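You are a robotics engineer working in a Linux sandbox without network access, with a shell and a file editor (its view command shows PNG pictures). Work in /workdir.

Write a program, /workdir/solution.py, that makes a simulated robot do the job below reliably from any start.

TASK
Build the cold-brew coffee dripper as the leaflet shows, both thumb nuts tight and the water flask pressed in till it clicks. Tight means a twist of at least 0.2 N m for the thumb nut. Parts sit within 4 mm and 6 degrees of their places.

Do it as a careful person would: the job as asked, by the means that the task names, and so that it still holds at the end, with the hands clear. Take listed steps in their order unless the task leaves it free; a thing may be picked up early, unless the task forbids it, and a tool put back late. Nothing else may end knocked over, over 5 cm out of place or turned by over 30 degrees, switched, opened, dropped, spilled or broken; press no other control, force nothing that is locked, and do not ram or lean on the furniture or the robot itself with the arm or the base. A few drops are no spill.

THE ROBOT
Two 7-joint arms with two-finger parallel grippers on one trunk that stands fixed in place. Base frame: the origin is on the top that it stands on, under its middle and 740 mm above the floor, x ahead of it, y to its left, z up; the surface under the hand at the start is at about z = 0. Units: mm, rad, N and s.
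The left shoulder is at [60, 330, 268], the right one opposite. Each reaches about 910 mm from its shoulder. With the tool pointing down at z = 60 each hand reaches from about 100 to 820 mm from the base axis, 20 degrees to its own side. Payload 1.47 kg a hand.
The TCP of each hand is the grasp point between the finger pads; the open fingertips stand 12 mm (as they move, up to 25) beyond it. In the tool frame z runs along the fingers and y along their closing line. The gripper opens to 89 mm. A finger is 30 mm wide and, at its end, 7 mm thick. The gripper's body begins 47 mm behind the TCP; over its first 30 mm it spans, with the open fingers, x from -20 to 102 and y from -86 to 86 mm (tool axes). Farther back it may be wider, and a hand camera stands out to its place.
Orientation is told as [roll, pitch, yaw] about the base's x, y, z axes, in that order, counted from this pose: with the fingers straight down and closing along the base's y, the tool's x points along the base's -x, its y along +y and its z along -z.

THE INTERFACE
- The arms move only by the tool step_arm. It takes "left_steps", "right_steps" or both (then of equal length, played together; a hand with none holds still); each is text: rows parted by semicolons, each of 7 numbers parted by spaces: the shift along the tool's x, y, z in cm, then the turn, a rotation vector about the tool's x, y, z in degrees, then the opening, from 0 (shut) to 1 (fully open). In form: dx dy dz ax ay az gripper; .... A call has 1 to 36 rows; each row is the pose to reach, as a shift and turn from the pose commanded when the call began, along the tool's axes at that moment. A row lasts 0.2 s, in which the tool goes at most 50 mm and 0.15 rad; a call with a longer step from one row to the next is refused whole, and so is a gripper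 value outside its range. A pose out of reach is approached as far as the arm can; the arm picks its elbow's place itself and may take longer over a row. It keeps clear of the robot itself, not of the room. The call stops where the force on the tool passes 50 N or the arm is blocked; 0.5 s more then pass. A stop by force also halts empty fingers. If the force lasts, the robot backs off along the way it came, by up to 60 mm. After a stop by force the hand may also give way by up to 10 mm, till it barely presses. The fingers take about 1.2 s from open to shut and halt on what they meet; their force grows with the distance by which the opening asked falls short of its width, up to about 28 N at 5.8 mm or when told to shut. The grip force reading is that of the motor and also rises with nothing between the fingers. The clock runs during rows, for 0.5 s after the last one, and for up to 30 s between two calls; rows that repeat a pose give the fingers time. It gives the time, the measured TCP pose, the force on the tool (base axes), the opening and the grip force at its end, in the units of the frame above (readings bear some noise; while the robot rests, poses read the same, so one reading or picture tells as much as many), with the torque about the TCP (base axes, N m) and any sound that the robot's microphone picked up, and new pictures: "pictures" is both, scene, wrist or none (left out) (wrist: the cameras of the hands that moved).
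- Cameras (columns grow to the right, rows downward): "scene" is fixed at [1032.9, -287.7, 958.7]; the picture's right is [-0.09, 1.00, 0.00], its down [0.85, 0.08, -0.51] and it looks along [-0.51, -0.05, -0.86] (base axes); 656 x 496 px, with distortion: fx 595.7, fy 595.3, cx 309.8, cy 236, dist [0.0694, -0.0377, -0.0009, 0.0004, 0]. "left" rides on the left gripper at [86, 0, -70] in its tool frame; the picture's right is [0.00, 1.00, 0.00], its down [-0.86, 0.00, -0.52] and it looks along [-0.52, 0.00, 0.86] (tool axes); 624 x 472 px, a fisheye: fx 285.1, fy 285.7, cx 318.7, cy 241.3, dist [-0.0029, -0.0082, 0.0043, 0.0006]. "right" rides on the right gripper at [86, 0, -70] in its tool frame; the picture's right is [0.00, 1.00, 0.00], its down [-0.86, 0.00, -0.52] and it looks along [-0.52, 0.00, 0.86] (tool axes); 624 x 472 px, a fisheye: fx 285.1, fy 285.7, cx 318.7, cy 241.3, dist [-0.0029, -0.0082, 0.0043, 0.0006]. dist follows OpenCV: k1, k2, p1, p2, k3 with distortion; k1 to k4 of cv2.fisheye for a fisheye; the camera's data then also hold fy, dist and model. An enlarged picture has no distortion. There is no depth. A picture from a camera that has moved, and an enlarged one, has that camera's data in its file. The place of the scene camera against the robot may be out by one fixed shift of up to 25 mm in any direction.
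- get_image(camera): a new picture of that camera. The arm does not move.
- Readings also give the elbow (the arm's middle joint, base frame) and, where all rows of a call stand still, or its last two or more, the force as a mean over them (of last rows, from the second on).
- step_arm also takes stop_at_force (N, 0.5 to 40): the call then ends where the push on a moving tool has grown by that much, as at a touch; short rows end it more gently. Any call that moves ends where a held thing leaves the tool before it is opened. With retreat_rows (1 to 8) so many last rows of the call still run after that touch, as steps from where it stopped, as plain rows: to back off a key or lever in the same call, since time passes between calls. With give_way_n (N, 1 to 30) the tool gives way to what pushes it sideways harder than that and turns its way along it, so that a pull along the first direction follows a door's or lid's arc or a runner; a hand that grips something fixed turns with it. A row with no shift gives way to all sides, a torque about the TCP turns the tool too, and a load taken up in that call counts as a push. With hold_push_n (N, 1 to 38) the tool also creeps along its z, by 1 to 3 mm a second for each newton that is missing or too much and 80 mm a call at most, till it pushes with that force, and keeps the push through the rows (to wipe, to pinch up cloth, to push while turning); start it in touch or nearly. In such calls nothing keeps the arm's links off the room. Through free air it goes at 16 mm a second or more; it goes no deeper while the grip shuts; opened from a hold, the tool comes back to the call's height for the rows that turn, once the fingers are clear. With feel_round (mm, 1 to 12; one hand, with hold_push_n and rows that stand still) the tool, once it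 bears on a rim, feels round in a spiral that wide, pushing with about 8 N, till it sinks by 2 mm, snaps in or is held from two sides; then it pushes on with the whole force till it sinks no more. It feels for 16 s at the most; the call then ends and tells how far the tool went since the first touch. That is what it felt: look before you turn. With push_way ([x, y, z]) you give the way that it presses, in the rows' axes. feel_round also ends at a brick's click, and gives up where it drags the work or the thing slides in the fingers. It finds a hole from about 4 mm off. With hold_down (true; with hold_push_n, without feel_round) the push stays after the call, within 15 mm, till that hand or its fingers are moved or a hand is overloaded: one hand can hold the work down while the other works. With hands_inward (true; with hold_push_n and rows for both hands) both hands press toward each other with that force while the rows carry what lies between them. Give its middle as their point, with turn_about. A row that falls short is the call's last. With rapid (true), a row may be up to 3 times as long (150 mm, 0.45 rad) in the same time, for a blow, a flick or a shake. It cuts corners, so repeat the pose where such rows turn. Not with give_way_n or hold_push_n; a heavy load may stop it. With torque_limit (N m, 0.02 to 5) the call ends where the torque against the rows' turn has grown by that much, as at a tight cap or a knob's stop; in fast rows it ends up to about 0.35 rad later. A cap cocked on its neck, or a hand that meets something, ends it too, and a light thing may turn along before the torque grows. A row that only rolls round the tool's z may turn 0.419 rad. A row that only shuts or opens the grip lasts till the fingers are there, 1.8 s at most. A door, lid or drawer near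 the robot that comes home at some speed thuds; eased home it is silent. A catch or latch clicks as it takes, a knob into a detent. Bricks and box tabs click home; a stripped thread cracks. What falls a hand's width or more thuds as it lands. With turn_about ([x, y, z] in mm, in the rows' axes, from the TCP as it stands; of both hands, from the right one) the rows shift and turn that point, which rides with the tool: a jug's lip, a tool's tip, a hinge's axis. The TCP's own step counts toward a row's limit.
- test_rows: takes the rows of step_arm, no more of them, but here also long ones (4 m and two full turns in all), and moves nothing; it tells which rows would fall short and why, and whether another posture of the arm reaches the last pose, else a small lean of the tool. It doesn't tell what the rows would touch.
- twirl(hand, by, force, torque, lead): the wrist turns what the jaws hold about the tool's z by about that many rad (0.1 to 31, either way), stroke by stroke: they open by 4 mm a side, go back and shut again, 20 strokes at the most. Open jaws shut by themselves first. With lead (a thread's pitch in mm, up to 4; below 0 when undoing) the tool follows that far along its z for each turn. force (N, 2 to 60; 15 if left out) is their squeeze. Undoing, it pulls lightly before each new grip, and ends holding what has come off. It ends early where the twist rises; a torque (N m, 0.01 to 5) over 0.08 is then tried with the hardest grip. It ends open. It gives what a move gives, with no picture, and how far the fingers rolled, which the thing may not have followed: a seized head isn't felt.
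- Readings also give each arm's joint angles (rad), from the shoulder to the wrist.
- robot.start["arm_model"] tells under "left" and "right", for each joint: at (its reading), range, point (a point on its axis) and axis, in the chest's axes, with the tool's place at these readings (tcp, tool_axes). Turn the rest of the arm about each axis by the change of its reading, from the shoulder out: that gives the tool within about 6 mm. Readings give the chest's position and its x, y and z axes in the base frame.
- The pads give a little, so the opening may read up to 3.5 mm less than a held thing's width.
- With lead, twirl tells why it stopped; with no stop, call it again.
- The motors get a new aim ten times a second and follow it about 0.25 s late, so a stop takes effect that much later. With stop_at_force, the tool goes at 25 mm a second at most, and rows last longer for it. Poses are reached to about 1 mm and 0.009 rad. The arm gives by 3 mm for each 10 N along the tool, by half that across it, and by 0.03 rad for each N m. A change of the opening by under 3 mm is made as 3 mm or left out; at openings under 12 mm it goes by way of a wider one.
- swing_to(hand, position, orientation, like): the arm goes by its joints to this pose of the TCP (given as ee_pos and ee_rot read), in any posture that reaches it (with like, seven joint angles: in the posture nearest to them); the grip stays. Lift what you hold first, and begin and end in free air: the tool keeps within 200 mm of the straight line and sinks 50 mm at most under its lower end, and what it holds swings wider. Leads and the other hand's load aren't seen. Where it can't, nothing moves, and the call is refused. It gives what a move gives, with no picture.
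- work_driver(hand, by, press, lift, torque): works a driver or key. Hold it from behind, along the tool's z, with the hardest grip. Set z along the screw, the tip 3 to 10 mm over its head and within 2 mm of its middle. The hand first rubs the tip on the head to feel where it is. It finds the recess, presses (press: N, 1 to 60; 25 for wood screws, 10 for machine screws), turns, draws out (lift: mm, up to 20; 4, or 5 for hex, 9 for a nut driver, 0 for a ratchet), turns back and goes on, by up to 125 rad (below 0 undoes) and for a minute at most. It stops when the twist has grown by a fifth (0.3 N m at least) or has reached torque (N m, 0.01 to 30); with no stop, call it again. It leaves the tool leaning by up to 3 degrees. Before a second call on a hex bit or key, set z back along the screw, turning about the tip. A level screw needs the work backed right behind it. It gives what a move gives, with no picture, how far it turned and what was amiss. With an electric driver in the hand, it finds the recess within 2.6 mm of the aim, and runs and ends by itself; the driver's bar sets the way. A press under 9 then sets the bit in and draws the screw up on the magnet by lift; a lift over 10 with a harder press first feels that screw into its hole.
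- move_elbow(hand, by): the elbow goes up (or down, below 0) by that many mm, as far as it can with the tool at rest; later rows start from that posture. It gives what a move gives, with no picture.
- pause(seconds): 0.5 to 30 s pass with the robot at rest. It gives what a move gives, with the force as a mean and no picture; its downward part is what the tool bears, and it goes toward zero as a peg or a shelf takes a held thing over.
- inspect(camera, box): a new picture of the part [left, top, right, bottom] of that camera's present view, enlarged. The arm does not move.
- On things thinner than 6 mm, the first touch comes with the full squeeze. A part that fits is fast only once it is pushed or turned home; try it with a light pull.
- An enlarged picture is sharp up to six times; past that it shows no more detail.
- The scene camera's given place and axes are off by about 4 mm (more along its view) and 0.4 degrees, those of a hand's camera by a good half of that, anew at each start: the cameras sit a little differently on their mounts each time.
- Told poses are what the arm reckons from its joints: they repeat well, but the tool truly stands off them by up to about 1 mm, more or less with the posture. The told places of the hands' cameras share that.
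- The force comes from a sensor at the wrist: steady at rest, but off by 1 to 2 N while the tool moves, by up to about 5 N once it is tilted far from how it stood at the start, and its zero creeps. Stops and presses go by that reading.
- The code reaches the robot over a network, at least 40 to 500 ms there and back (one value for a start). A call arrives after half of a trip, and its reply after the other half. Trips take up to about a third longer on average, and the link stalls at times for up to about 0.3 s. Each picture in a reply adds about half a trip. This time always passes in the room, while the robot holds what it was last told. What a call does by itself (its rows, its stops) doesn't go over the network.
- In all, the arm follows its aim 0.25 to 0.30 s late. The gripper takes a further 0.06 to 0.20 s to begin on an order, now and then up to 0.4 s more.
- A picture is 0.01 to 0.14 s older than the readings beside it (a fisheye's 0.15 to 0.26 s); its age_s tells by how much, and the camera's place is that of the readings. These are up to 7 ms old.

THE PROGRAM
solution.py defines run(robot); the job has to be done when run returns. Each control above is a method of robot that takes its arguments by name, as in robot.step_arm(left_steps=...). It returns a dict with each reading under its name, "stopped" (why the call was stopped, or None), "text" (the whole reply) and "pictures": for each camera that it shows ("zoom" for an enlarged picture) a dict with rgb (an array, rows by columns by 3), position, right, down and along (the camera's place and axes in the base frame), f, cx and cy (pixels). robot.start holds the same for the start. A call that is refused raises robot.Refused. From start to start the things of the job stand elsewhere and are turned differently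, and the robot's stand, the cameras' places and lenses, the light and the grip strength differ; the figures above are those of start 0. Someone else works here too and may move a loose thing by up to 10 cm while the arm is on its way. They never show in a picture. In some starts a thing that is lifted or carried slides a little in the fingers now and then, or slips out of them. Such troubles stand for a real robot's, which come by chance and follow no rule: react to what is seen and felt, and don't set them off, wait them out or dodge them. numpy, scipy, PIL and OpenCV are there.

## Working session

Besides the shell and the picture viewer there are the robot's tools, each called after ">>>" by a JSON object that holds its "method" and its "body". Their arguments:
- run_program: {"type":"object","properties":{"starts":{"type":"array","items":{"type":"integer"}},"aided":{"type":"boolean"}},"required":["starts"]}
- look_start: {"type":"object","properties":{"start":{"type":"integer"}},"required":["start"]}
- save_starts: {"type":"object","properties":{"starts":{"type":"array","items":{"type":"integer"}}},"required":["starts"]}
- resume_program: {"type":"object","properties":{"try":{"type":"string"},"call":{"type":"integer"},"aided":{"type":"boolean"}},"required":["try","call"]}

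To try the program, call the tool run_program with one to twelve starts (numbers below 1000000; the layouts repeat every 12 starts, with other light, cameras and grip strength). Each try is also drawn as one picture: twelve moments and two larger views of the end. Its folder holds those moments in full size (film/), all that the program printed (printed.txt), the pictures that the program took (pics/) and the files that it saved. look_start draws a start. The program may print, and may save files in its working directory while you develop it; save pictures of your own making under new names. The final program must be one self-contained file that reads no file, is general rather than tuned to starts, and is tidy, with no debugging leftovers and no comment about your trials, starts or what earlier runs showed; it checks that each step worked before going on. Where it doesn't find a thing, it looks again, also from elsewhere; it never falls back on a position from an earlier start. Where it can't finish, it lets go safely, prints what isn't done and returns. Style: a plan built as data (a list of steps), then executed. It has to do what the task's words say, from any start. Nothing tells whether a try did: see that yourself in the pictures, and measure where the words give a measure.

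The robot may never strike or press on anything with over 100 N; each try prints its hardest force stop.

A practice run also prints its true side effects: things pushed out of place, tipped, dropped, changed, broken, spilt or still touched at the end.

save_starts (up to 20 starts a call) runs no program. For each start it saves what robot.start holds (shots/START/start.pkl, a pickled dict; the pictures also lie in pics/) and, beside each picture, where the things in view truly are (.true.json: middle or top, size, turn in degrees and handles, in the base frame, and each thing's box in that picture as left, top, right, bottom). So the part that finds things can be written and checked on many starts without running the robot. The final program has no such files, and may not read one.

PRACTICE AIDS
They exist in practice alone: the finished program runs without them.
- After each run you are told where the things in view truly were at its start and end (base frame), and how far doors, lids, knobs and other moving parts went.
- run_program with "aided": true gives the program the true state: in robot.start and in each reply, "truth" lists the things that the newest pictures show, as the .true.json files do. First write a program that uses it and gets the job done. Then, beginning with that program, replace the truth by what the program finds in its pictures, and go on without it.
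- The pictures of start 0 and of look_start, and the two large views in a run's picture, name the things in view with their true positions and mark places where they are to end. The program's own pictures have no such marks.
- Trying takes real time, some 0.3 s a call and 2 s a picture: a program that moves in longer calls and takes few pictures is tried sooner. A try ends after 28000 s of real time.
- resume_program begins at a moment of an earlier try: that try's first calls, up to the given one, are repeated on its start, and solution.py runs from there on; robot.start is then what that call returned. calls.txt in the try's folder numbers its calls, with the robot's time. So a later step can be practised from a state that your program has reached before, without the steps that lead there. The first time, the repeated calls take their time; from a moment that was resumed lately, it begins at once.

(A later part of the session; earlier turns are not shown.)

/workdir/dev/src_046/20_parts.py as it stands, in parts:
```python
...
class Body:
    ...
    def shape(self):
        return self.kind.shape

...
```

>>> {"method": "run_program", "body": {"starts": [167,168,169,170,171,172,173,174,175,176,177,178]}}

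```text
start 167: the program ran to its end; ended at 1385 s after 724 calls; force stops 0; side effects: none; picture: runs/046_start167/film.png
truly, at the start (base frame, mm): stepped post middle [438.0, -184.0, 27.0], turned 56.0 degrees; stepped post middle [484.0, -138.0, 27.0], turned 56.0 degrees; small carafe middle [105.0, -212.0, 45.0], turned 21.0 degrees; wide shelf middle [509.0, -396.0, 24.0], turned -135.0 degrees; grounds glass middle [279.0, -110.0, 46.0], turned -125.0 degrees; drip sieve middle [368.0, 11.0, 31.0], turned 165.0 degrees; narrow shelf middle [587.0, -474.0, 24.0], turned -135.0 degrees; drip valve middle [135.0, 67.0, 17.0], turned 49.0 degrees; flask lid middle [79.0, -106.0, 26.0], turned -17.0 degrees; thumb nut middle [693.0, -492.0, 8.0], turned -125.0 degrees; thumb nut middle [620.0, -567.0, 8.0], turned -145.0 degrees; water flask middle [191.0, -309.0, 32.0], turned -149.0 degrees; dripper leaflet middle [349.0, -678.0, 133.0], turned 147.0 degrees; dripper plinth middle [354.0, -269.0, 30.0], turned 135.0 degrees; dripper parts board middle [396.0, -226.0, 20.0], turned 135.0 degrees
truly, at the end (base frame, mm): stepped post middle [407.0, -321.0, 142.0], turned -136.0 degrees; stepped post middle [301.0, -216.0, 142.0], turned -137.0 degrees; small carafe middle [354.0, -267.0, 84.0], turned 3.0 degrees; wide shelf middle [354.0, -269.0, 146.0], turned 135.0 degrees; grounds glass middle [354.0, -269.0, 164.0], turned -154.0 degrees; drip sieve middle [354.0, -269.0, 194.0], turned 135.0 degrees; narrow shelf middle [354.0, -268.0, 246.0], turned -45.0 degrees; drip valve middle [354.0, -268.0, 246.0], turned -24.0 degrees; flask lid middle [354.0, -268.0, 348.0], turned -18.0 degrees; thumb nut middle [301.0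, -216.0, 259.0], turned -105.0 degrees; thumb nut middle [406.0, -321.0, 259.0], turned -138.0 degrees; water flask middle [354.0, -268.0, 298.0], turned -130.0 degrees; water filter funnel middle [-28.0, -933.0, 339.0], turned -135.0 degrees; filter jug middle [-10.0, -915.0, 235.0], turned -135.0 degrees; dripper leaflet middle [349.0, -678.0, 133.0], turned 147.0 degrees
set in the valve: the valve slipped out of the fingers
set in the lid: the lid isn't where it was
The dripper is built.

start 168: the program ran to its end; ended at 1353 s after 650 calls; force stops 0; side effects: none; picture: runs/046_start168/film.png
truly, at the start (base frame, mm): stepped post middle [438.0, -184.0, 27.0], turned 51.0 degrees; stepped post middle [484.0, -138.0, 27.0], turned 51.0 degrees; small carafe middle [196.0, -309.0, 44.0], turned 161.0 degrees; wide shelf middle [509.0, -396.0, 24.0], turned -135.0 degrees; grounds glass middle [225.0, -95.0, 46.0], turned 175.0 degrees; drip sieve middle [378.0, 0.0, 31.0], turned -56.0 degrees; narrow shelf middle [587.0, -474.0, 24.0], turned -135.0 degrees; drip valve middle [170.0, -218.0, 34.0], turned -98.0 degrees; flask lid middle [77.0, -112.0, 26.0], turned 14.0 degrees; thumb nut middle [709.0, -375.0, 19.0], turned -100.0 degrees; thumb nut middle [697.0, -250.0, 8.0], turned 62.0 degrees; water flask middle [200.0, 69.0, 40.0], turned -165.0 degrees; dripper leaflet middle [377.0, -683.0, 133.0], turned 137.0 degrees; dripper plinth middle [354.0, -269.0, 30.0], turned 135.0 degrees; dripper parts board middle [396.0, -226.0, 20.0], turned 135.0 degrees
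truly, at the end (base frame, mm): stepped post middle [406.0, -321.0, 142.0], turned -136.0 degrees; stepped post middle [301.0, -216.0, 142.0], turned -136.0 degrees; small carafe middle [354.0, -268.0, 84.0], turned -123.0 degrees; wide shelf middle [354.0, -268.0, 146.0], turned 135.0 degrees; grounds glass middle [354.0, -269.0, 164.0], turned 130.0 degrees; drip sieve middle [354.0, -267.0, 194.0], turned -68.0 degrees; narrow shelf middle [354.0, -268.0, 246.0], turned -44.0 degrees; drip valve middle [354.0, -269.0, 246.0], turned 7.0 degrees; flask lid middle [354.0, -269.0, 348.0], turned -75.0 degrees; thumb nut middle [406.0, -321.0, 259.0], turned -116.0 degrees; thumb nut middle [301.0, -216.0, 259.0], turned 68.0 degrees; water flask middle [354.0, -269.0, 298.0], turned 4.0 degrees; water filter funnel middle [-28.0, -933.0, 339.0], turned -135.0 degrees; filter jug middle [-10.0, -915.0, 235.0], turned -135.0 degrees; dripper leaflet middle [377.0, -683.0, 133.0], turned 137.0 degrees
set in the sieve: the sieve isn't where it was
The dripper is built.

start 169: the program ran to its end; ended at 1409 s after 654 calls; force stops 0; side effects: none; picture: runs/046_start169/film.png
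truly, at the start (base frame, mm): stepped post middle [438.0, -184.0, 27.0], turned 51.0 degrees; stepped post middle [484.0, -138.0, 27.0], turned 51.0 degrees; small carafe middle [127.0, -230.0, 45.0], turned -125.0 degrees; wide shelf middle [509.0, -396.0, 24.0], turned -135.0 degrees; grounds glass middle [262.0, -85.0, 46.0], turned 135.0 degrees; drip sieve middle [185.0, -153.0, 31.0], turned -174.0 degrees; narrow shelf middle [587.0, -474.0, 24.0], turned -135.0 degrees; drip valve middle [246.0, 11.0, 34.0], turned -59.0 degrees; flask lid middle [113.0, -85.0, 26.0], turned 135.0 degrees; thumb nut middle [450.0, -21.0, 8.0], turned 45.0 degrees; thumb nut middle [629.0, -232.0, 19.0], turned 2.0 degrees; water flask middle [328.0, -30.0, 40.0], turned 175.0 degrees; dripper leaflet middle [402.0, -713.0, 133.0], turned 140.0 degrees; dripper plinth middle [354.0, -269.0, 30.0], turned 135.0 degrees; dripper parts board middle [396.0, -226.0, 20.0], turned 135.0 degrees
truly, at the end (base frame, mm): stepped post middle [406.0, -322.0, 142.0], turned -137.0 degrees; stepped post middle [301.0, -216.0, 142.0], turned -137.0 degrees; small carafe middle [354.0, -268.0, 84.0], turned -111.0 degrees; wide shelf middle [354.0, -269.0, 146.0], turned 135.0 degrees; grounds glass middle [354.0, -269.0, 164.0], turned 105.0 degrees; drip sieve middle [355.0, -270.0, 194.0], turned -159.0 degrees; narrow shelf middle [354.0, -269.0, 246.0], turned -45.0 degrees; drip valve middle [354.0, -268.0, 246.0], turned -89.0 degrees; flask lid middle [354.0, -268.0, 348.0], turned 75.0 degrees; thumb nut middle [406.0, -322.0, 259.0], turned 35.0 degrees; thumb nut middle [301.0, -216.0, 259.0], turned -7.0 degrees; water flask middle [354.0, -268.0, 298.0], turned 26.0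 degrees; water filter funnel middle [-28.0, -933.0, 339.0], turned -135.0 degrees; filter jug middle [-10.0, -915.0, 235.0], turned -135.0 degrees; dripper leaflet middle [402.0, -713.0, 133.0], turned 140.0 degrees
The dripper is built.

start 170: the program ran to its end; ended at 1527 s after 663 calls; force stops 0; side effects: none; picture: runs/046_start170/film.png
truly, at the start (base frame, mm): stepped post middle [438.0, -184.0, 27.0], turned 52.0 degrees; stepped post middle [484.0, -138.0, 27.0], turned 52.0 degrees; small carafe middle [83.0, -130.0, 50.0], turned 120.0 degrees; wide shelf middle [509.0, -396.0, 24.0], turned -135.0 degrees; grounds glass middle [203.0, 93.0, 46.0], turned 11.0 degrees; drip sieve middle [456.0, -25.0, 27.0], turned -176.0 degrees; narrow shelf middle [587.0, -474.0, 24.0], turned -135.0 degrees; drip valve middle [356.0, 86.0, 17.0], turned 23.0 degrees; flask lid middle [149.0, -45.0, 26.0], turned 82.0 degrees; thumb nut middle [371.0, -424.0, 19.0], turned -159.0 degrees; thumb nut middle [718.0, -283.0, 8.0], turned -159.0 degrees; water flask middle [178.0, -292.0, 32.0], turned -112.0 degrees; dripper leaflet middle [388.0, -686.0, 133.0], turned 137.0 degrees; dripper parts board middle [396.0, -226.0, 20.0], turned 135.0 degrees; dripper plinth middle [354.0, -269.0, 30.0], turned 135.0 degrees
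truly, at the end (base frame, mm): stepped post middle [407.0, -322.0, 142.0], turned -138.0 degrees; stepped post middle [301.0, -215.0, 142.0], turned -137.0 degrees; small carafe middle [355.0, -268.0, 84.0], turned 166.0 degrees; wide shelf middle [354.0, -269.0, 146.0], turned 135.0 degrees; grounds glass middle [355.0, -269.0, 164.0], turned -64.0 degrees; drip sieve middle [356.0, -270.0, 194.0], turned 175.0 degrees; narrow shelf middle [353.0, -268.0, 246.0], turned -45.0 degrees; drip valve middle [354.0, -269.0, 246.0], turned -110.0 degrees; flask lid middle [353.0, -269.0, 348.0], turned 37.0 degrees; thumb nut middle [301.0, -215.0, 259.0], turned -139.0 degrees; thumb nut middle [407.0, -322.0, 259.0], turned -97.0 degrees; water flask middle [354.0, -269.0, 298.0], turned -12.0 degrees; water filter funnel middle [-28.0, -933.0, 339.0], turned -135.0 degrees; filter jug middle [-10.0, -915.0, 235.0], turned -135.0 degrees; dripper leaflet middle [388.0, -686.0, 133.0], turned 137.0 degrees
The dripper is built.

start 171: the program ran to its end; ended at 1246 s after 649 calls; force stops 0; side effects: none; picture: runs/046_start171/film.png
truly, at the start (base frame, mm): stepped post middle [438.0, -184.0, 27.0], turned 53.0 degrees; stepped post middle [484.0, -138.0, 27.0], turned 53.0 degrees; small carafe middle [165.0, -144.0, 50.0], turned -52.0 degrees; wide shelf middle [509.0, -396.0, 24.0], turned -135.0 degrees; grounds glass middle [334.0, -28.0, 46.0], turned 79.0 degrees; drip sieve middle [403.0, 32.0, 26.0], turned 128.0 degrees; narrow shelf middle [587.0, -474.0, 24.0], turned -135.0 degrees; drip valve middle [91.0, -181.0, 23.0], turned -117.0 degrees; flask lid middle [185.0, 123.0, 20.0], turned -166.0 degrees; thumb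 nut middle [704.0, -268.0, 8.0], turned 177.0 degrees; thumb nut middle [516.0, -90.0, 11.0], turned 130.0 degrees; water flask middle [208.0, -67.0, 40.0], turned 134.0 degrees; dripper leaflet middle [376.0, -657.0, 133.0], turned 135.0 degrees; dripper plinth middle [354.0, -269.0, 30.0], turned 135.0 degrees; dripper parts board middle [396.0, -226.0, 20.0], turned 135.0 degrees
truly, at the end (base frame, mm): stepped post middle [301.0, -216.0, 142.0], turned -136.0 degrees; stepped post middle [406.0, -321.0, 142.0], turned -136.0 degrees; small carafe middle [354.0, -269.0, 84.0], turned -128.0 degrees; wide shelf middle [354.0, -268.0, 146.0], turned 135.0 degrees; grounds glass middle [354.0, -268.0, 164.0], turned 20.0 degrees; drip sieve middle [355.0, -267.0, 194.0], turned 98.0 degrees; narrow shelf middle [354.0, -268.0, 246.0], turned -44.0 degrees; drip valve middle [354.0, -268.0, 246.0], turned 124.0 degrees; flask lid middle [354.0, -268.0, 348.0], turned 131.0 degrees; thumb nut middle [406.0, -321.0, 259.0], turned 161.0 degrees; thumb nut middle [301.0, -216.0, 259.0], turned 123.0 degrees; water flask middle [354.0, -268.0, 298.0], turned 82.0 degrees; filter jug middle [-10.0, -915.0, 235.0], turned -135.0 degrees; dripper leaflet middle [376.0, -657.0, 133.0], turned 135.0 degrees
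set in the carafe: the carafe isn't where it was
The dripper is built.

start 172: the program ran to its end; ended at 1314 s after 610 calls; force stops 0; side effects: none; picture: runs/046_start172/film.png
truly, at the start (base frame, mm): stepped post middle [438.0, -184.0, 27.0], turned 57.0 degrees; stepped post middle [484.0, -138.0, 27.0], turned 57.0 degrees; small carafe middle [116.0, -227.0, 44.0], turned -127.0 degrees; wide shelf middle [509.0, -396.0, 24.0], turned -135.0 degrees; grounds glass middle [274.0, -109.0, 46.0], turned -136.0 degrees; drip sieve middle [368.0, 2.0, 31.0], turned -92.0 degrees; narrow shelf middle [587.0, -474.0, 24.0], turned -135.0 degrees; drip valve middle [177.0, 117.0, 23.0], turned 128.0 degrees; flask lid middle [113.0, -85.0, 26.0], turned 135.0 degrees; thumb nut middle [708.0, -371.0, 19.0], turned -97.0 degrees; thumb nut middle [714.0, -457.0, 8.0], turned 50.0 degrees; water flask middle [197.0, -146.0, 40.0], turned -146.0 degrees; dripper leaflet middle [404.0, -712.0, 133.0], turned 123.0 degrees; dripper parts board middle [396.0, -226.0, 20.0], turned 135.0 degrees; dripper plinth middle [354.0, -269.0, 30.0], turned 135.0 degrees
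truly, at the end (base frame, mm): stepped post middle [301.0, -216.0, 142.0], turned -136.0 degrees; stepped post middle [406.0, -321.0, 142.0], turned -137.0 degrees; small carafe middle [354.0, -268.0, 84.0], turned -157.0 degrees; wide shelf middle [354.0, -268.0, 146.0], turned 135.0 degrees; grounds glass middle [354.0, -268.0, 164.0], turned -136.0 degrees; drip sieve middle [355.0, -268.0, 194.0], turned -123.0 degrees; narrow shelf middle [354.0, -268.0, 246.0], turned -44.0 degrees; drip valve middle [354.0, -268.0, 246.0], turned 113.0 degrees; flask lid middle [354.0, -268.0, 348.0], turned 75.0 degrees; thumb nut middle [406.0, -321.0, 259.0], turned -97.0 degrees; thumb nut middle [301.0, -216.0, 259.0], turned 72.0 degrees; water flask middle [354.0, -268.0, 298.0], turned 68.0 degrees; water filter funnel middle [-28.0, -933.0, 339.0], turned -135.0 degrees; filter jug middle [-10.0, -915.0, 235.0], turned -135.0 degrees; dripper leaflet middle [404.0, -712.0, 133.0], turned 123.0 degrees
The dripper is built.

start 173: the program ran to its end; ended at 1405 s after 724 calls; force stops 0; side effects: none; picture: runs/046_start173/film.png
truly, at the start (base frame, mm): stepped post middle [438.0, -184.0, 27.0], turned 48.0 degrees; stepped post middle [484.0, -138.0, 27.0], turned 48.0 degrees; small carafe middle [190.0, -343.0, 28.0], turned -36.0 degrees; wide shelf middle [509.0, -396.0, 24.0], turned -135.0 degrees; grounds glass middle [284.0, -90.0, 46.0], turned 23.0 degrees; drip sieve middle [160.0, 96.0, 25.0], turned -120.0 degrees; narrow shelf middle [587.0, -474.0, 24.0], turned -135.0 degrees; drip valve middle [204.0, 48.0, 28.0], turned 110.0 degrees; flask lid middle [88.0, -186.0, 21.0], turned -43.0 degrees; thumb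 nut middle [474.0, -68.0, 19.0], turned 70.0 degrees; thumb nut middle [343.0, -407.0, 19.0], turned -152.0 degrees; water flask middle [134.0, 13.0, 40.0], turned 144.0 degrees; dripper leaflet middle [355.0, -697.0, 133.0], turned 121.0 degrees; dripper parts board middle [396.0, -226.0, 20.0], turned 135.0 degrees; dripper plinth middle [354.0, -269.0, 30.0], turned 135.0 degrees
truly, at the end (base frame, mm): stepped post middle [300.0, -216.0, 142.0], turned -137.0 degrees; stepped post middle [407.0, -322.0, 142.0], turned -137.0 degrees; small carafe middle [353.0, -268.0, 84.0], turned 7.0 degrees; wide shelf middle [354.0, -269.0, 146.0], turned 135.0 degrees; grounds glass middle [354.0, -269.0, 164.0], turned -22.0 degrees; drip sieve middle [355.0, -267.0, 194.0], turned -59.0 degrees; narrow shelf middle [354.0, -269.0, 246.0], turned -45.0 degrees; drip valve middle [354.0, -269.0, 246.0], turned 175.0 degrees; flask lid middle [355.0, -269.0, 348.0], turned -29.0 degrees; thumb nut middle [300.0, -216.0, 259.0], turned 47.0 degrees; thumb nut middle [407.0, -322.0, 259.0], turned -156.0 degrees; water flask middle [354.0, -269.0, 298.0], turned 109.0 degrees; filter jug middle [-10.0, -915.0, 235.0], turned -135.0 degrees; dripper leaflet middle [355.0, -697.0, 133.0], turned 121.0 degrees
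set in the valve: the valve isn't in its place
The dripper is built.

start 174: the program ran to its end; ended at 1379 s after 714 calls; force stops 0; side effects: none; picture: runs/046_start174/film.png
truly, at the start (base frame, mm): stepped post middle [438.0, -184.0, 27.0], turned 48.0 degrees; stepped post middle [484.0, -138.0, 27.0], turned 48.0 degrees; small carafe middle [365.0, -20.0, 50.0], turned 44.0 degrees; wide shelf middle [509.0, -396.0, 24.0], turned -135.0 degrees; grounds glass middle [246.0, -96.0, 46.0], turned -102.0 degrees; drip sieve middle [211.0, 93.0, 31.0], turned -66.0 degrees; narrow shelf middle [587.0, -474.0, 24.0], turned -135.0 degrees; drip valve middle [120.0, -72.0, 34.0], turned -10.0 degrees; flask lid middle [71.0, -160.0, 22.0], turned -39.0 degrees; thumb nut middle [646.0, -245.0, 19.0], turned -39.0 degrees; thumb nut middle [712.0, -287.0, 12.0], turned 155.0 degrees; water flask middle [167.0, -241.0, 40.0], turned -116.0 degrees; dripper leaflet middle [440.0, -704.0, 133.0], turned 137.0 degrees; dripper parts board middle [396.0, -226.0, 20.0], turned 135.0 degrees; dripper plinth middle [354.0, -269.0, 30.0], turned 135.0 degrees
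truly, at the end (base frame, mm): stepped post middle [301.0, -216.0, 142.0], turned -137.0 degrees; stepped post middle [407.0, -322.0, 142.0], turned -137.0 degrees; small carafe middle [354.0, -268.0, 84.0], turned -1.0 degrees; wide shelf middle [354.0, -269.0, 146.0], turned 135.0 degrees; grounds glass middle [354.0, -269.0, 164.0], turned -147.0 degrees; drip sieve middle [355.0, -268.0, 194.0], turned -126.0 degrees; narrow shelf middle [354.0, -268.0, 246.0], turned -45.0 degrees; drip valve middle [355.0, -268.0, 246.0], turned -69.0 degrees; flask lid middle [354.0, -267.0, 348.0], turned 36.0 degrees; thumb nut middle [301.0, -216.0, 259.0], turned -46.0 degrees; thumb nut middle [407.0, -322.0, 259.0], turned -68.0 degrees; water flask middle [355.0, -268.0, 298.0], turned -71.0 degrees; filter jug middle [-10.0, -915.0, 235.0], turned -135.0 degrees
The dripper is built.

start 175: the program ran to its end; ended at 1401 s after 676 calls; force stops 0; side effects: none; picture: runs/046_start175/film.png
truly, at the start (base frame, mm): stepped post middle [438.0, -184.0, 27.0], turned 50.0 degrees; stepped post middle [484.0, -138.0, 27.0], turned 50.0 degrees; small carafe middle [208.0, -191.0, 50.0], turned 4.0 degrees; wide shelf middle [509.0, -396.0, 24.0], turned -135.0 degrees; grounds glass middle [262.0, -49.0, 46.0], turned 153.0 degrees; drip sieve middle [126.0, -122.0, 31.0], turned -61.0 degrees; narrow shelf middle [587.0, -474.0, 24.0], turned -135.0 degrees; drip valve middle [173.0, 101.0, 23.0], turned -108.0 degrees; flask lid middle [98.0, -206.0, 17.0], turned 50.0 degrees; thumb nut middle [586.0, -156.0, 8.0], turned -168.0 degrees; thumb nut middle [627.0, -201.0, 11.0], turned 152.0 degrees; water flask middle [123.0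, 7.0, 40.0], turned -89.0 degrees; dripper leaflet middle [392.0, -665.0, 133.0], turned 137.0 degrees; dripper parts board middle [396.0, -226.0, 20.0], turned 135.0 degrees; dripper plinth middle [354.0, -269.0, 30.0], turned 135.0 degrees
truly, at the end (base frame, mm): stepped post middle [301.0, -216.0, 142.0], turned -137.0 degrees; stepped post middle [407.0, -322.0, 142.0], turned -138.0 degrees; small carafe middle [354.0, -268.0, 84.0], turned -41.0 degrees; wide shelf middle [354.0, -268.0, 146.0], turned 135.0 degrees; grounds glass middle [354.0, -269.0, 164.0], turned 108.0 degrees; drip sieve middle [356.0, -269.0, 194.0], turned -46.0 degrees; narrow shelf middle [354.0, -268.0, 246.0], turned -45.0 degrees; drip valve middle [354.0, -267.0, 246.0], turned -168.0 degrees; flask lid middle [354.0, -267.0, 348.0], turned 95.0 degrees; thumb nut middle [407.0, -322.0, 259.0], turned 85.0 degrees; thumb nut middle [301.0, -216.0, 259.0], turned 144.0 degrees; water flask middle [354.0, -267.0, 298.0], turned 143.0 degrees; filter jug middle [-10.0, -915.0, 235.0], turned -135.0 degrees; dripper leaflet middle [392.0, -665.0, 133.0], turned 137.0 degrees
set in the second nut: the thumb nut slipped out of the fingers
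set in the flask: the flask has moved
The dripper is built.

start 176: the program ran to its end; ended at 1282 s after 616 calls; force stops 0; side effects: none; picture: runs/046_start176/film.png
truly, at the start (base frame, mm): stepped post middle [438.0, -184.0, 27.0], turned 53.0 degrees; stepped post middle [484.0, -138.0, 27.0], turned 53.0 degrees; small carafe middle [178.0, -286.0, 45.0], turned -22.0 degrees; wide shelf middle [509.0, -396.0, 24.0], turned -135.0 degrees; grounds glass middle [234.0, -169.0, 46.0], turned 165.0 degrees; drip sieve middle [130.0, 48.0, 27.0], turned 14.0 degrees; narrow shelf middle [587.0, -474.0, 24.0], turned -135.0 degrees; drip valve middle [83.0, -175.0, 23.0], turned 176.0 degrees; flask lid middle [212.0, 96.0, 26.0], turned 147.0 degrees; thumb nut middle [507.0, -81.0, 11.0], turned 122.0 degrees; thumb nut middle [767.0, -332.0, 8.0], turned 25.0 degrees; water flask middle [250.0, 9.0, 40.0], turned -169.0 degrees; dripper leaflet middle [368.0, -650.0, 133.0], turned 144.0 degrees; dripper plinth middle [354.0, -269.0, 30.0], turned 135.0 degrees; dripper parts board middle [396.0, -226.0, 20.0], turned 135.0 degrees
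truly, at the end (base frame, mm): stepped post middle [301.0, -216.0, 142.0], turned -137.0 degrees; stepped post middle [407.0, -322.0, 142.0], turned -138.0 degrees; small carafe middle [354.0, -269.0, 84.0], turned 55.0 degrees; wide shelf middle [354.0, -268.0, 146.0], turned 135.0 degrees; grounds glass middle [354.0, -268.0, 164.0], turned 148.0 degrees; drip sieve middle [355.0, -267.0, 194.0], turned 55.0 degrees; narrow shelf middle [354.0, -269.0, 246.0], turned -45.0 degrees; drip valve middle [355.0, -269.0, 246.0], turned 56.0 degrees; flask lid middle [355.0, -269.0, 348.0], turned 102.0 degrees; thumb nut middle [406.0, -321.0, 259.0], turned 81.0 degrees; thumb nut middle [301.0, -216.0, 259.0], turned 16.0 degrees; water flask middle [355.0, -269.0, 298.0], turned 63.0 degrees; filter jug middle [-10.0, -915.0, 235.0], turned -135.0 degrees; dripper leaflet middle [368.0, -650.0, 133.0], turned 144.0 degrees
The dripper is built.

start 177: the program ran to its end; ended at 1594 s after 785 calls; force stops 0; side effects: none; picture: runs/046_start177/film.png
truly, at the start (base frame, mm): stepped post middle [438.0, -184.0, 27.0], turned 55.0 degrees; stepped post middle [484.0, -138.0, 27.0], turned 55.0 degrees; small carafe middle [137.0, -255.0, 42.0], turned -99.0 degrees; wide shelf middle [509.0, -396.0, 24.0], turned -135.0 degrees; grounds glass middle [157.0, 156.0, 28.0], turned 46.0 degrees; drip sieve middle [340.0, 29.0, 31.0], turned 12.0 degrees; narrow shelf middle [587.0, -474.0, 24.0], turned -135.0 degrees; drip valve middle [255.0, 9.0, 34.0], turned -139.0 degrees; flask lid middle [78.0, -183.0, 20.0], turned -169.0 degrees; thumb nut middle [774.0, -427.0, 8.0], turned 11.0 degrees; thumb nut middle [607.0, -149.0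, 8.0], turned 83.0 degrees; water flask middle [306.0, -76.0, 40.0], turned -53.0 degrees; dripper parts board middle [396.0, -226.0, 20.0], turned 135.0 degrees; dripper plinth middle [354.0, -269.0, 30.0], turned 135.0 degrees
truly, at the end (base frame, mm): stepped post middle [301.0, -216.0, 142.0], turned -137.0 degrees; stepped post middle [406.0, -322.0, 142.0], turned -137.0 degrees; small carafe middle [354.0, -268.0, 84.0], turned -127.0 degrees; wide shelf middle [353.0, -269.0, 146.0], turned -45.0 degrees; grounds glass middle [353.0, -269.0, 164.0], turned -132.0 degrees; drip sieve middle [354.0, -267.0, 194.0], turned -34.0 degrees; narrow shelf middle [354.0, -269.0, 246.0], turned -44.0 degrees; drip valve middle [354.0, -269.0, 246.0], turned 117.0 degrees; flask lid middle [354.0, -269.0, 348.0], turned -154.0 degrees; thumb nut middle [301.0, -216.0, 259.0], turned 23.0 degrees; thumb nut middle [406.0, -322.0, 259.0], turned 179.0 degrees; water flask middle [354.0, -269.0, 298.0], turned 94.0 degrees; water filter funnel middle [-28.0, -933.0, 339.0], turned -135.0 degrees; dripper leaflet middle [348.0, -666.0, 133.0], turned 140.0 degrees; filter jug middle [-10.0, -915.0, 235.0], turned -135.0 degrees
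set in the carafe: the carafe doesn't go in
The dripper is built.

start 178: the program ran to its end; ended at 1520 s after 660 calls; force stops 0; side effects: none; picture: runs/046_start178/film.png
truly, at the start (base frame, mm): stepped post middle [438.0, -184.0, 27.0], turned 58.0 degrees; stepped post middle [484.0, -138.0, 27.0], turned 58.0 degrees; small carafe middle [210.0, -170.0, 50.0], turned -126.0 degrees; wide shelf middle [509.0, -396.0, 24.0], turned -135.0 degrees; grounds glass middle [331.0, 0.0, 46.0], turned -36.0 degrees; drip sieve middle [172.0, 92.0, 27.0], turned -72.0 degrees; narrow shelf middle [587.0, -474.0, 24.0], turned -135.0 degrees; drip valve middle [330.0, 96.0, 23.0], turned -34.0 degrees; flask lid middle [163.0, -252.0, 22.0], turned 40.0 degrees; thumb nut middle [673.0, -348.0, 19.0], turned -8.0 degrees; thumb nut middle [722.0, -411.0, 19.0], turned 24.0 degrees; water flask middle [117.0, -101.0, 40.0], turned 134.0 degrees; dripper leaflet middle [343.0, -680.0, 133.0], turned 135.0 degrees; dripper parts board middle [396.0, -226.0, 20.0], turned 135.0 degrees; dripper plinth middle [354.0, -269.0, 30.0], turned 135.0 degrees
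truly, at the end (base frame, mm): stepped post middle [301.0, -216.0, 142.0], turned -136.0 degrees; stepped post middle [407.0, -321.0, 142.0], turned -137.0 degrees; small carafe middle [354.0, -268.0, 84.0], turned -156.0 degrees; wide shelf middle [354.0, -269.0, 146.0], turned 135.0 degrees; grounds glass middle [354.0, -269.0, 164.0], turned -95.0 degrees; drip sieve middle [355.0, -268.0, 194.0], turned 18.0 degrees; narrow shelf middle [354.0, -268.0, 246.0], turned -44.0 degrees; drip valve middle [353.0, -268.0, 246.0], turned 44.0 degrees; flask lid middle [353.0, -268.0, 348.0], turned 116.0 degrees; thumb nut middle [301.0, -216.0, 259.0], turned -3.0 degrees; thumb nut middle [407.0, -321.0, 259.0], turned 29.0 degrees; water flask middle [353.0, -268.0, 298.0], turned 122.0 degrees; dripper leaflet middle [343.0, -680.0, 133.0], turned 135.0 degrees; filter jug middle [-10.0, -915.0, 235.0], turned -135.0 degrees
The dripper is built.
```

```bash
cd /workdir; head -5 runs/046_start173/calls.txt | cut -c1-400; for s in $(seq 167 178); do f=runs/046_start$s/calls.txt; echo "$s torque:$(grep -c 'torque asked' $f) heard:$(grep -o -i -E 'snap|click|thud|crack' $f | sort | uniq -c | tr '\n' ' ') leant:$(grep -c -i -E 'leant|blocked' $f) lines:$(wc -l < $f)"; done; cat runs/046_start173/printed.txt; ls runs/046_start173 runs/046_start173/film; ls runs/046_start173/pics | wc -l
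```

```text
1 3.1 s step_arm
2 5.0 s swing_to
3 7.1 s swing_to
4 8.5 s swing_to
5 10.0 s swing_to
167 torque:0 heard: leant:0 lines:724
168 torque:0 heard: leant:0 lines:650
169 torque:0 heard: leant:0 lines:654
170 torque:0 heard: leant:0 lines:663
171 torque:0 heard: leant:0 lines:649
172 torque:0 heard: leant:0 lines:610
173 torque:0 heard: leant:0 lines:724
174 torque:0 heard: leant:0 lines:713
175 torque:0 heard: leant:0 lines:676
176 torque:0 heard: leant:0 lines:614
177 torque:0 heard: leant:0 lines:785
178 torque:0 heard: leant:0 lines:660
set in the valve: the valve isn't in its place
The dripper is built.
runs/046_start173:
calls.txt
film
film.png
pics
printed.txt
solution.py

runs/046_start173/film:
00_0s.png
01_33s.png
02_86s.png
03_127s.png
04_201s.png
05_321s.png
06_455s.png
07_698s.png
08_823s.png
09_975s.png
10_1229s.png
11_1405s.png
312
```

View /workdir/runs/046_start173/film.png

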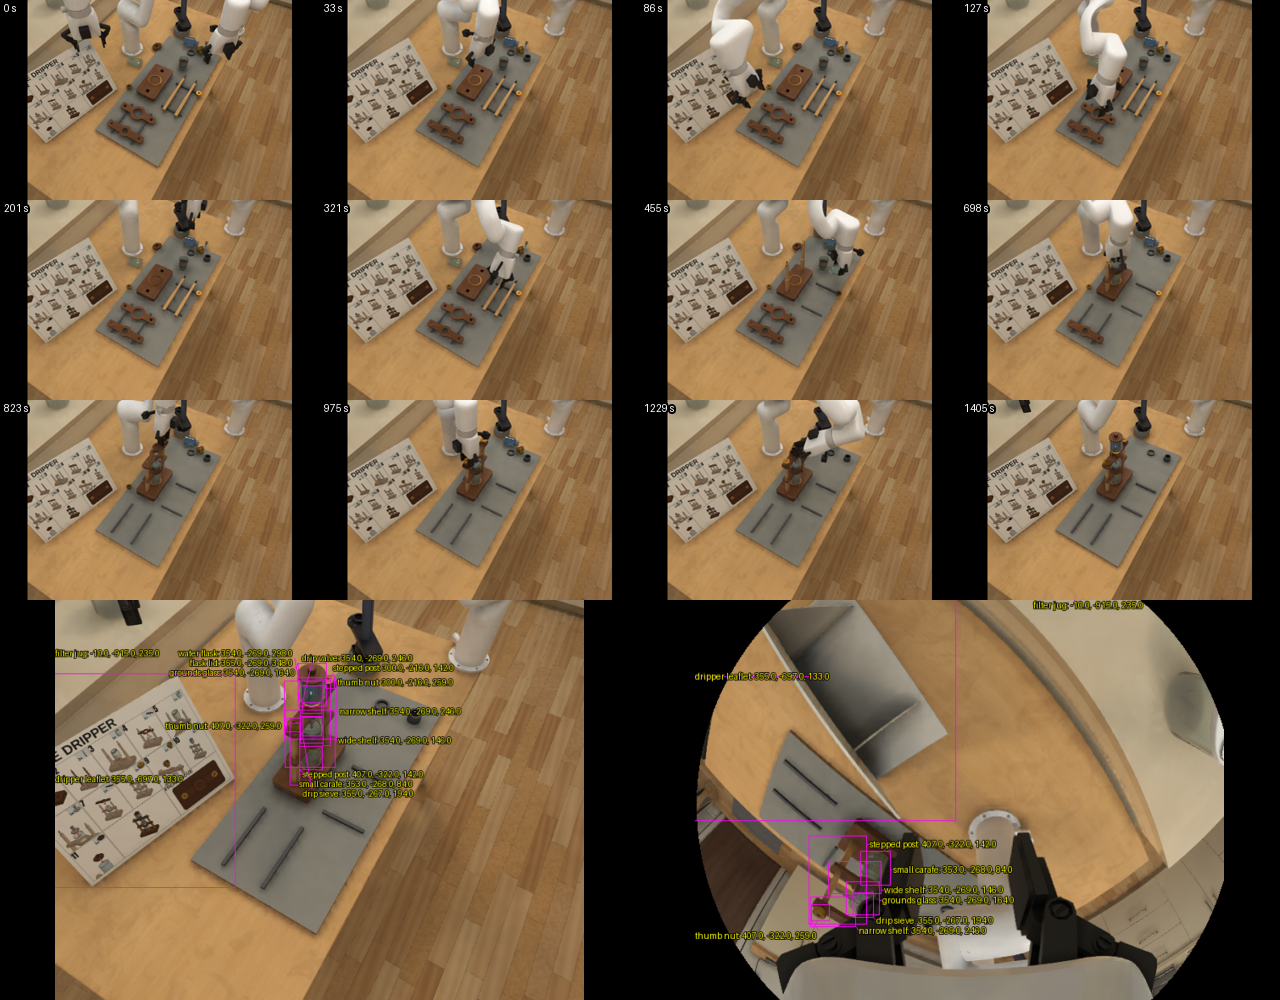

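View /workdir/runs/046_start177/film.png

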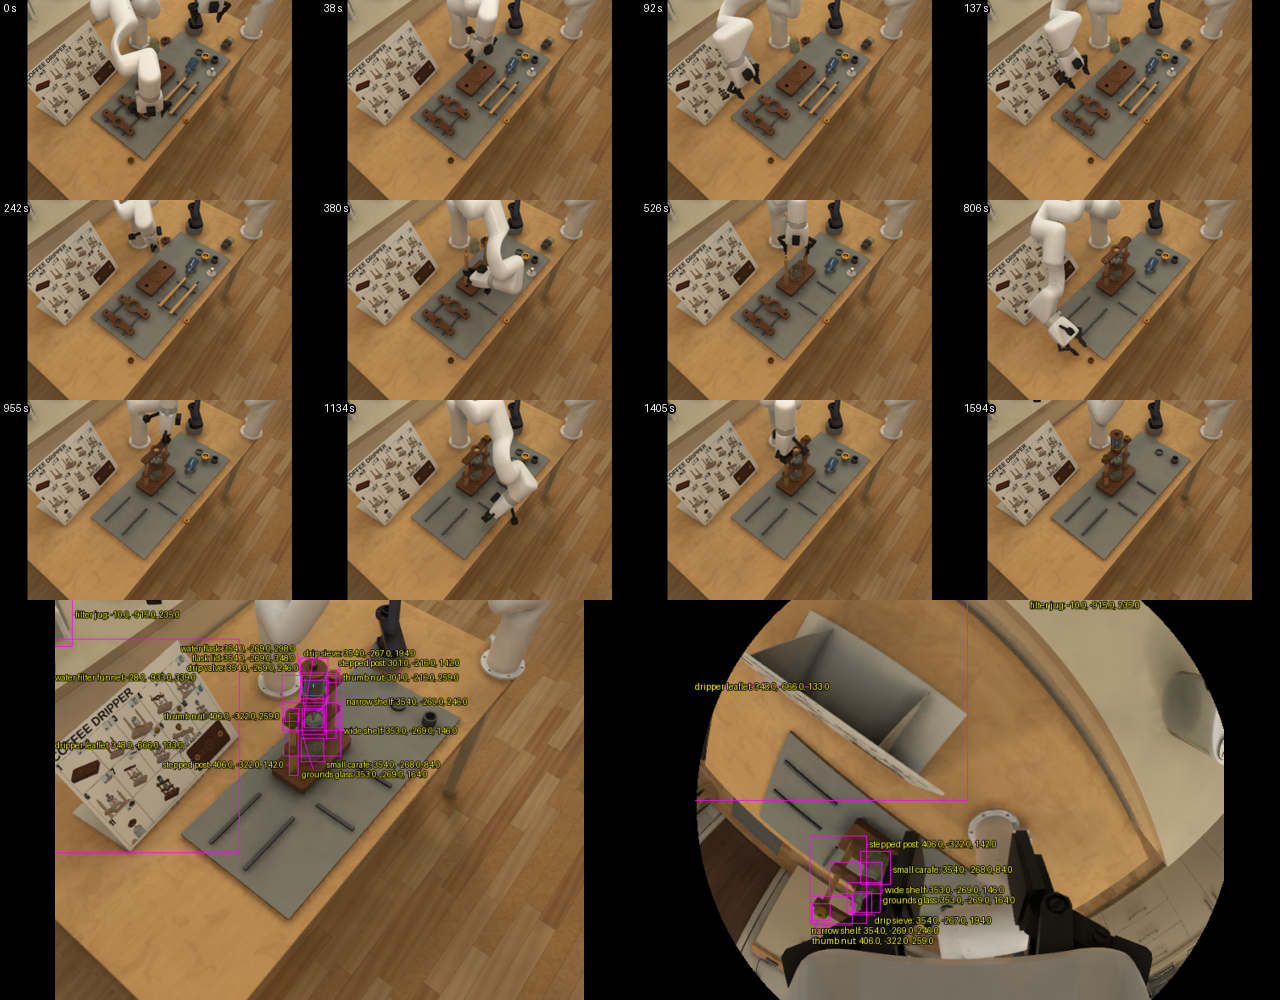

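```bash
cd /workdir; awk '$2>470 && $2<680' runs/046_start177/calls.txt | awk '{printf "%s:%s:%s ", $1,$2,$4} END{print ""}'; echo; awk '$2>1050 && $2<1330' runs/046_start173/calls.txt | awk '{printf "%s:%s:%s ", $1,$2,$4} END{print ""}'; ls runs/046_start177/pics | grep png | tr '\n' ' ' | cut -c1-3000
```

```text
259:472.2:swing_to 260:473.4:pause 261:473.5:inspect 262:475.2:step_arm 263:476.3:pause 264:476.4:inspect 265:479.0:step_arm 266:481.2:step_arm 267:483.9:step_arm 268:485.0:pause 269:485.1:inspect 270:486.7:swing_to 271:487.8:pause 272:487.9:get_image 273:494.5:step_arm 274:495.6:pause 275:495.6:inspect 276:497.0:step_arm 277:498.1:pause 278:498.1:inspect 279:499.2:step_arm 280:502.0:step_arm 281:503.5:step_arm 282:506.5:step_arm 283:507.6:pause 284:507.7:inspect 285:509.5:step_arm 286:510.9:swing_to 287:512.8:swing_to 288:514.2:swing_to 289:515.6:swing_to 290:516.7:swing_to 291:517.8:pause 292:518.0:inspect 293:520.2:swing_to 294:521.7:swing_to 295:523.1:swing_to 296:526.4:swing_to 297:527.5:pause 298:527.6:inspect 299:534.3:swing_to 300:535.8:swing_to 301:537.3:swing_to 302:540.8:swing_to 303:541.9:pause 304:541.9:inspect 305:543.9:step_arm 306:545.0:pause 307:545.1:inspect 308:547.7:step_arm 309:549.7:step_arm 310:552.3:step_arm 311:553.4:pause 312:553.5:inspect 313:555.1:swing_to 314:557.3:swing_to 315:558.7:swing_to 316:560.1:swing_to 317:561.3:step_arm 318:562.4:pause 319:562.6:inspect 320:568.3:step_arm 321:569.4:pause 322:569.5:inspect 323:572.0:step_arm 324:573.1:pause 325:573.2:inspect 326:574.4:step_arm 327:582.3:step_arm 328:584.2:step_arm 329:585.5:step_arm 330:588.9:step_arm 331:590.0:pause 332:590.1:inspect 333:597.1:swing_to 334:598.7:swing_to 335:601.0:swing_to 336:603.2:swing_to 337:604.3:pause 338:604.4:inspect 339:607.9:swing_to 340:609.0:pause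 341:609.1:inspect 342:610.1:swing_to 343:611.2:pause 344:611.5:inspect 345:617.4:swing_to 346:618.5:pause 347:618.6:inspect 348:621.0:swing_to 349:622.1:pause 350:622.2:inspect 351:622.9:get_image 352:624.3:step_arm 353:627.2:swing_to 354:628.4:pause 355:628.4:inspect 356:630.1:step_arm 357:631.2:pause 358:631.3:inspect 359:633.9:step_arm 360:636.0:step_arm 361:638.7:step_arm 362:639.8:pause 363:639.9:inspect 364:641.9:swing_to 365:643.4:swing_to 366:644.9:swing_to 367:646.5:swing_to 368:647.5:swing_to 369:648.6:pause 370:648.8:inspect 371:651.9:step_arm 372:653.1:pause 373:653.2:inspect 374:654.6:step_arm 375:655.7:pause 376:655.8:inspect 377:656.9:step_arm 378:661.8:step_arm 379:663.3:step_arm 380:666.3:step_arm 381:667.4:pause 382:667.6:inspect 383:676.2:step_arm 384:679.3:swing_to 

529:1055.8:twirl 530:1056.6:step_arm 531:1060.1:step_arm 532:1069.9:twirl 533:1070.7:step_arm 534:1074.2:step_arm 535:1104.5:twirl 536:1105.5:step_arm 537:1108.6:step_arm 538:1109.7:pause 539:1109.7:inspect 540:1111.5:step_arm 541:1112.7:swing_to 542:1113.8:pause 543:1113.9:inspect 544:1115.4:swing_to 545:1116.8:swing_to 546:1118.2:swing_to 547:1119.6:swing_to 548:1121.0:swing_to 549:1122.4:swing_to 550:1123.8:swing_to 551:1125.2:swing_to 552:1126.3:pause 553:1126.3:inspect 554:1128.4:step_arm 555:1129.5:swing_to 556:1130.6:pause 557:1130.7:inspect 558:1132.8:step_arm 559:1133.8:pause 560:1133.9:inspect 561:1136.7:step_arm 562:1149.5:twirl 563:1150.5:step_arm 564:1153.6:step_arm 565:1154.7:pause 566:1154.8:inspect 567:1162.5:step_arm 568:1167.0:swing_to 569:1168.1:pause 570:1168.2:inspect 571:1170.3:step_arm 572:1171.3:pause 573:1171.4:inspect 574:1174.5:step_arm 575:1176.6:step_arm 576:1180.1:step_arm 577:1181.2:pause 578:1181.3:inspect 579:1184.9:swing_to 580:1186.3:swing_to 581:1187.8:swing_to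 582:1189.2:swing_to 583:1190.3:pause 584:1190.3:inspect 585:1194.8:step_arm 586:1195.9:pause 587:1196.0:inspect 588:1199.4:step_arm 589:1200.5:pause 590:1200.6:inspect 591:1204.5:step_arm 592:1205.8:swing_to 593:1206.9:pause 594:1207.0:inspect 595:1211.1:step_arm 596:1212.2:pause 597:1212.3:inspect 598:1215.8:step_arm 599:1216.9:pause 600:1217.0:inspect 601:1219.8:step_arm 602:1221.8:step_arm 603:1229.0:step_arm 604:1230.5:step_arm 605:1231.6:pause 606:1231.7:inspect 607:1235.0:step_arm 608:1238.0:step_arm 609:1239.1:pause 610:1239.2:inspect 611:1241.8:step_arm 612:1244.0:swing_to 613:1245.5:swing_to 614:1247.1:swing_to 615:1248.2:pause 616:1248.2:inspect 617:1249.8:swing_to 618:1251.2:swing_to 619:1252.6:swing_to 620:1254.0:swing_to 621:1255.4:swing_to 622:1256.8:swing_to 623:1258.2:swing_to 624:1259.6:swing_to 625:1260.7:pause 626:1260.7:inspect 627:1263.4:swing_to 628:1264.7:swing_to 629:1266.1:swing_to 630:1267.5:swing_to 631:1268.9:swing_to 632:1270.3:swing_to 633:1271.7:swing_to 634:1273.1:swing_to 635:1274.2:pause 636:1274.3:inspect 637:1275.8:swing_to 638:1277.2:swing_to 639:1278.6:swing_to 640:1280.0:swing_to 641:1281.4:swing_to 642:1282.8:swing_to 643:1284.2:swing_to 644:1285.6:swing_to 645:1286.7:pause 646:1286.8:inspect 647:1290.2:step_arm 648:1291.9:swing_to 649:1293.6:swing_to 650:1294.7:pause 651:1294.8:inspect 652:1296.6:step_arm 653:1297.7:pause 654:1297.7:inspect 655:1300.3:step_arm 656:1302.5:step_arm 657:1308.3:step_arm 658:1309.4:pause 659:1309.5:inspect 660:1311.0:swing_to 661:1312.3:swing_to 662:1313.6:swing_to 663:1314.9:swing_to 664:1316.5:swing_to 665:1317.6:pause 666:1317.7:inspect 667:1321.5:step_arm 668:1322.6:pause 669:1322.7:inspect 670:1324.2:step_arm 671:1325.3:pause 672:1325.4:inspect 673:1326.5:step_arm 
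000_left.png 000_right.png 000_scene.png 010_scene.png 017_right.png 020_right.png 024_right.png 028_zoom.png 031_zoom.png 035_zoom.png 038_zoom.png 042_zoom.png 046_right.png 049_right.png 053_right.png 057_right.png 061_right.png 064_right.png 068_right.png 071_right.png 075_right.png 078_right.png 082_right.png 094_right.png 098_zoom.png 102_zoom.png 106_zoom.png 109_zoom.png 113_zoom.png 116_zoom.png 120_zoom.png 123_zoom.png 127_zoom.png 130_zoom.png 134_zoom.png 137_zoom.png 143_zoom.png 147_zoom.png 151_zoom.png 154_zoom.png 158_zoom.png 161_zoom.png 165_zoom.png 168_zoom.png 171_zoom.png 175_zoom.png 178_zoom.png 181_zoom.png 186_zoom.png 189_zoom.png 195_right.png 202_right.png 205_right.png 208_right.png 215_zoom.png 218_zoom.png 222_zoom.png 227_right.png 233_right.png 237_right.png 240_right.png 246_zoom.png 253_zoom.png 256_zoom.png 261_zoom.png 268_right.png 273_zoom.png 279_zoom.png 284_zoom.png 287_zoom.png 290_zoom.png 293_zoom.png 298_zoom.png 301_zoom.png 306_zoom.png 309_right.png 312_zoom.png 316_zoom.png 322_zoom.png 330_zoom.png 337_zoom.png 343_zoom.png 346_zoom.png 351_zoom.png 359_zoom.png 362_zoom.png 365_zoom.png 373_zoom.png 379_zoom.png 382_zoom.png 385_zoom.png 389_zoom.png 392_zoom.png 393_left.png 397_zoom.png 400_zoom.png 405_zoom.png 412_zoom.png 416_zoom.png 419_zoom.png 425_zoom.png 434_zoom.png 437_zoom.png 442_zoom.png 446_zoom.png 449_zoom.png 452_zoom.png 459_zoom.png 464_zoom.png 467_zoom.png 472_zoom.png 477_zoom.png 480_zoom.png 483_zoom.png 490_zoom.png 495_zoom.png 498_zoom.png 503_zoom.png 509_zoom.png 515_zoom.png 520_zoom.png 523_zoom.png 528_zoom.png 534_zoom.png 540_zoom.png 544_zoom.png 548_zoom.png 553_zoom.png 561_zoom.png 564_zoom.png 567_zoom.png 604_zoom.png 608_zoom.png 611_zoom.png 616_zoom.png 623_zoom.png 629_zoom.png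 633_zoom.png 636_zoom.png 641_zoom.png 647_zoom.png 654_zoom.png 658_zoom.png 661_zoom.png 666_zoom.png 672_zoom.png 675_zoom.png 678_zoom.png 684_zoom.png 687_zoom.png 690_zoom.png 726_zoom.png 729_zoom.png 732_zoom.png 738_zoom.png 742_zoom.png 745_zoom.png 750_zoom.png 754_zoom.png 757_zoom.png 760_zoom.png 767_zoom.png 772_zoom.png 775_zoom.png 780_zoom.png 786_zoom.png 789_zoom.png 792_zoom.png 798_zoom.png 803_zoom.png 806_zoom.png 814_zoom.png 817_zoom.png 823_zoom.png 828_zoom.png 831_zoom.png 834_zoom.png 840_zoom.png 
```

```bash
cd /workdir; cat > dev/tl.py <<'EOF'
import sys,glob,cv2,numpy as np
run,lo,hi,cols=sys.argv[1],int(sys.argv[2]),int(sys.argv[3]),int(sys.argv[4])
fs=[f for f in sorted(glob.glob(f'/workdir/runs/{run}/pics/*.png')) if lo<=int(f.split('/')[-1][:3])<=hi]
S=1600//cols; ims=[]
for f in fs:
    im=cv2.imread(f); k=S/max(im.shape[:2]); im=cv2.resize(im,None,fx=k,fy=k,interpolation=cv2.INTER_AREA)
    t=np.zeros((S,S,3),'u1'); t[:im.shape[0],:im.shape[1]]=im[:S,:S]
    cv2.putText(t,f.split('/')[-1][:-4],(4,20),0,.6,(0,255,255),2); ims.append(t)
ims+=[np.zeros((S,S,3),'u1')]*(-len(ims)%cols)
cv2.imwrite(sys.argv[5],np.vstack([np.hstack(ims[i:i+cols]) for i in range(0,len(ims),cols)]))
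EOF
python3 dev/tl.py 046_start177 298 392 6 pics/a.png; python3 dev/tl.py 046_start173 615 720 6 pics/b.png
```

```text
(no output)
```

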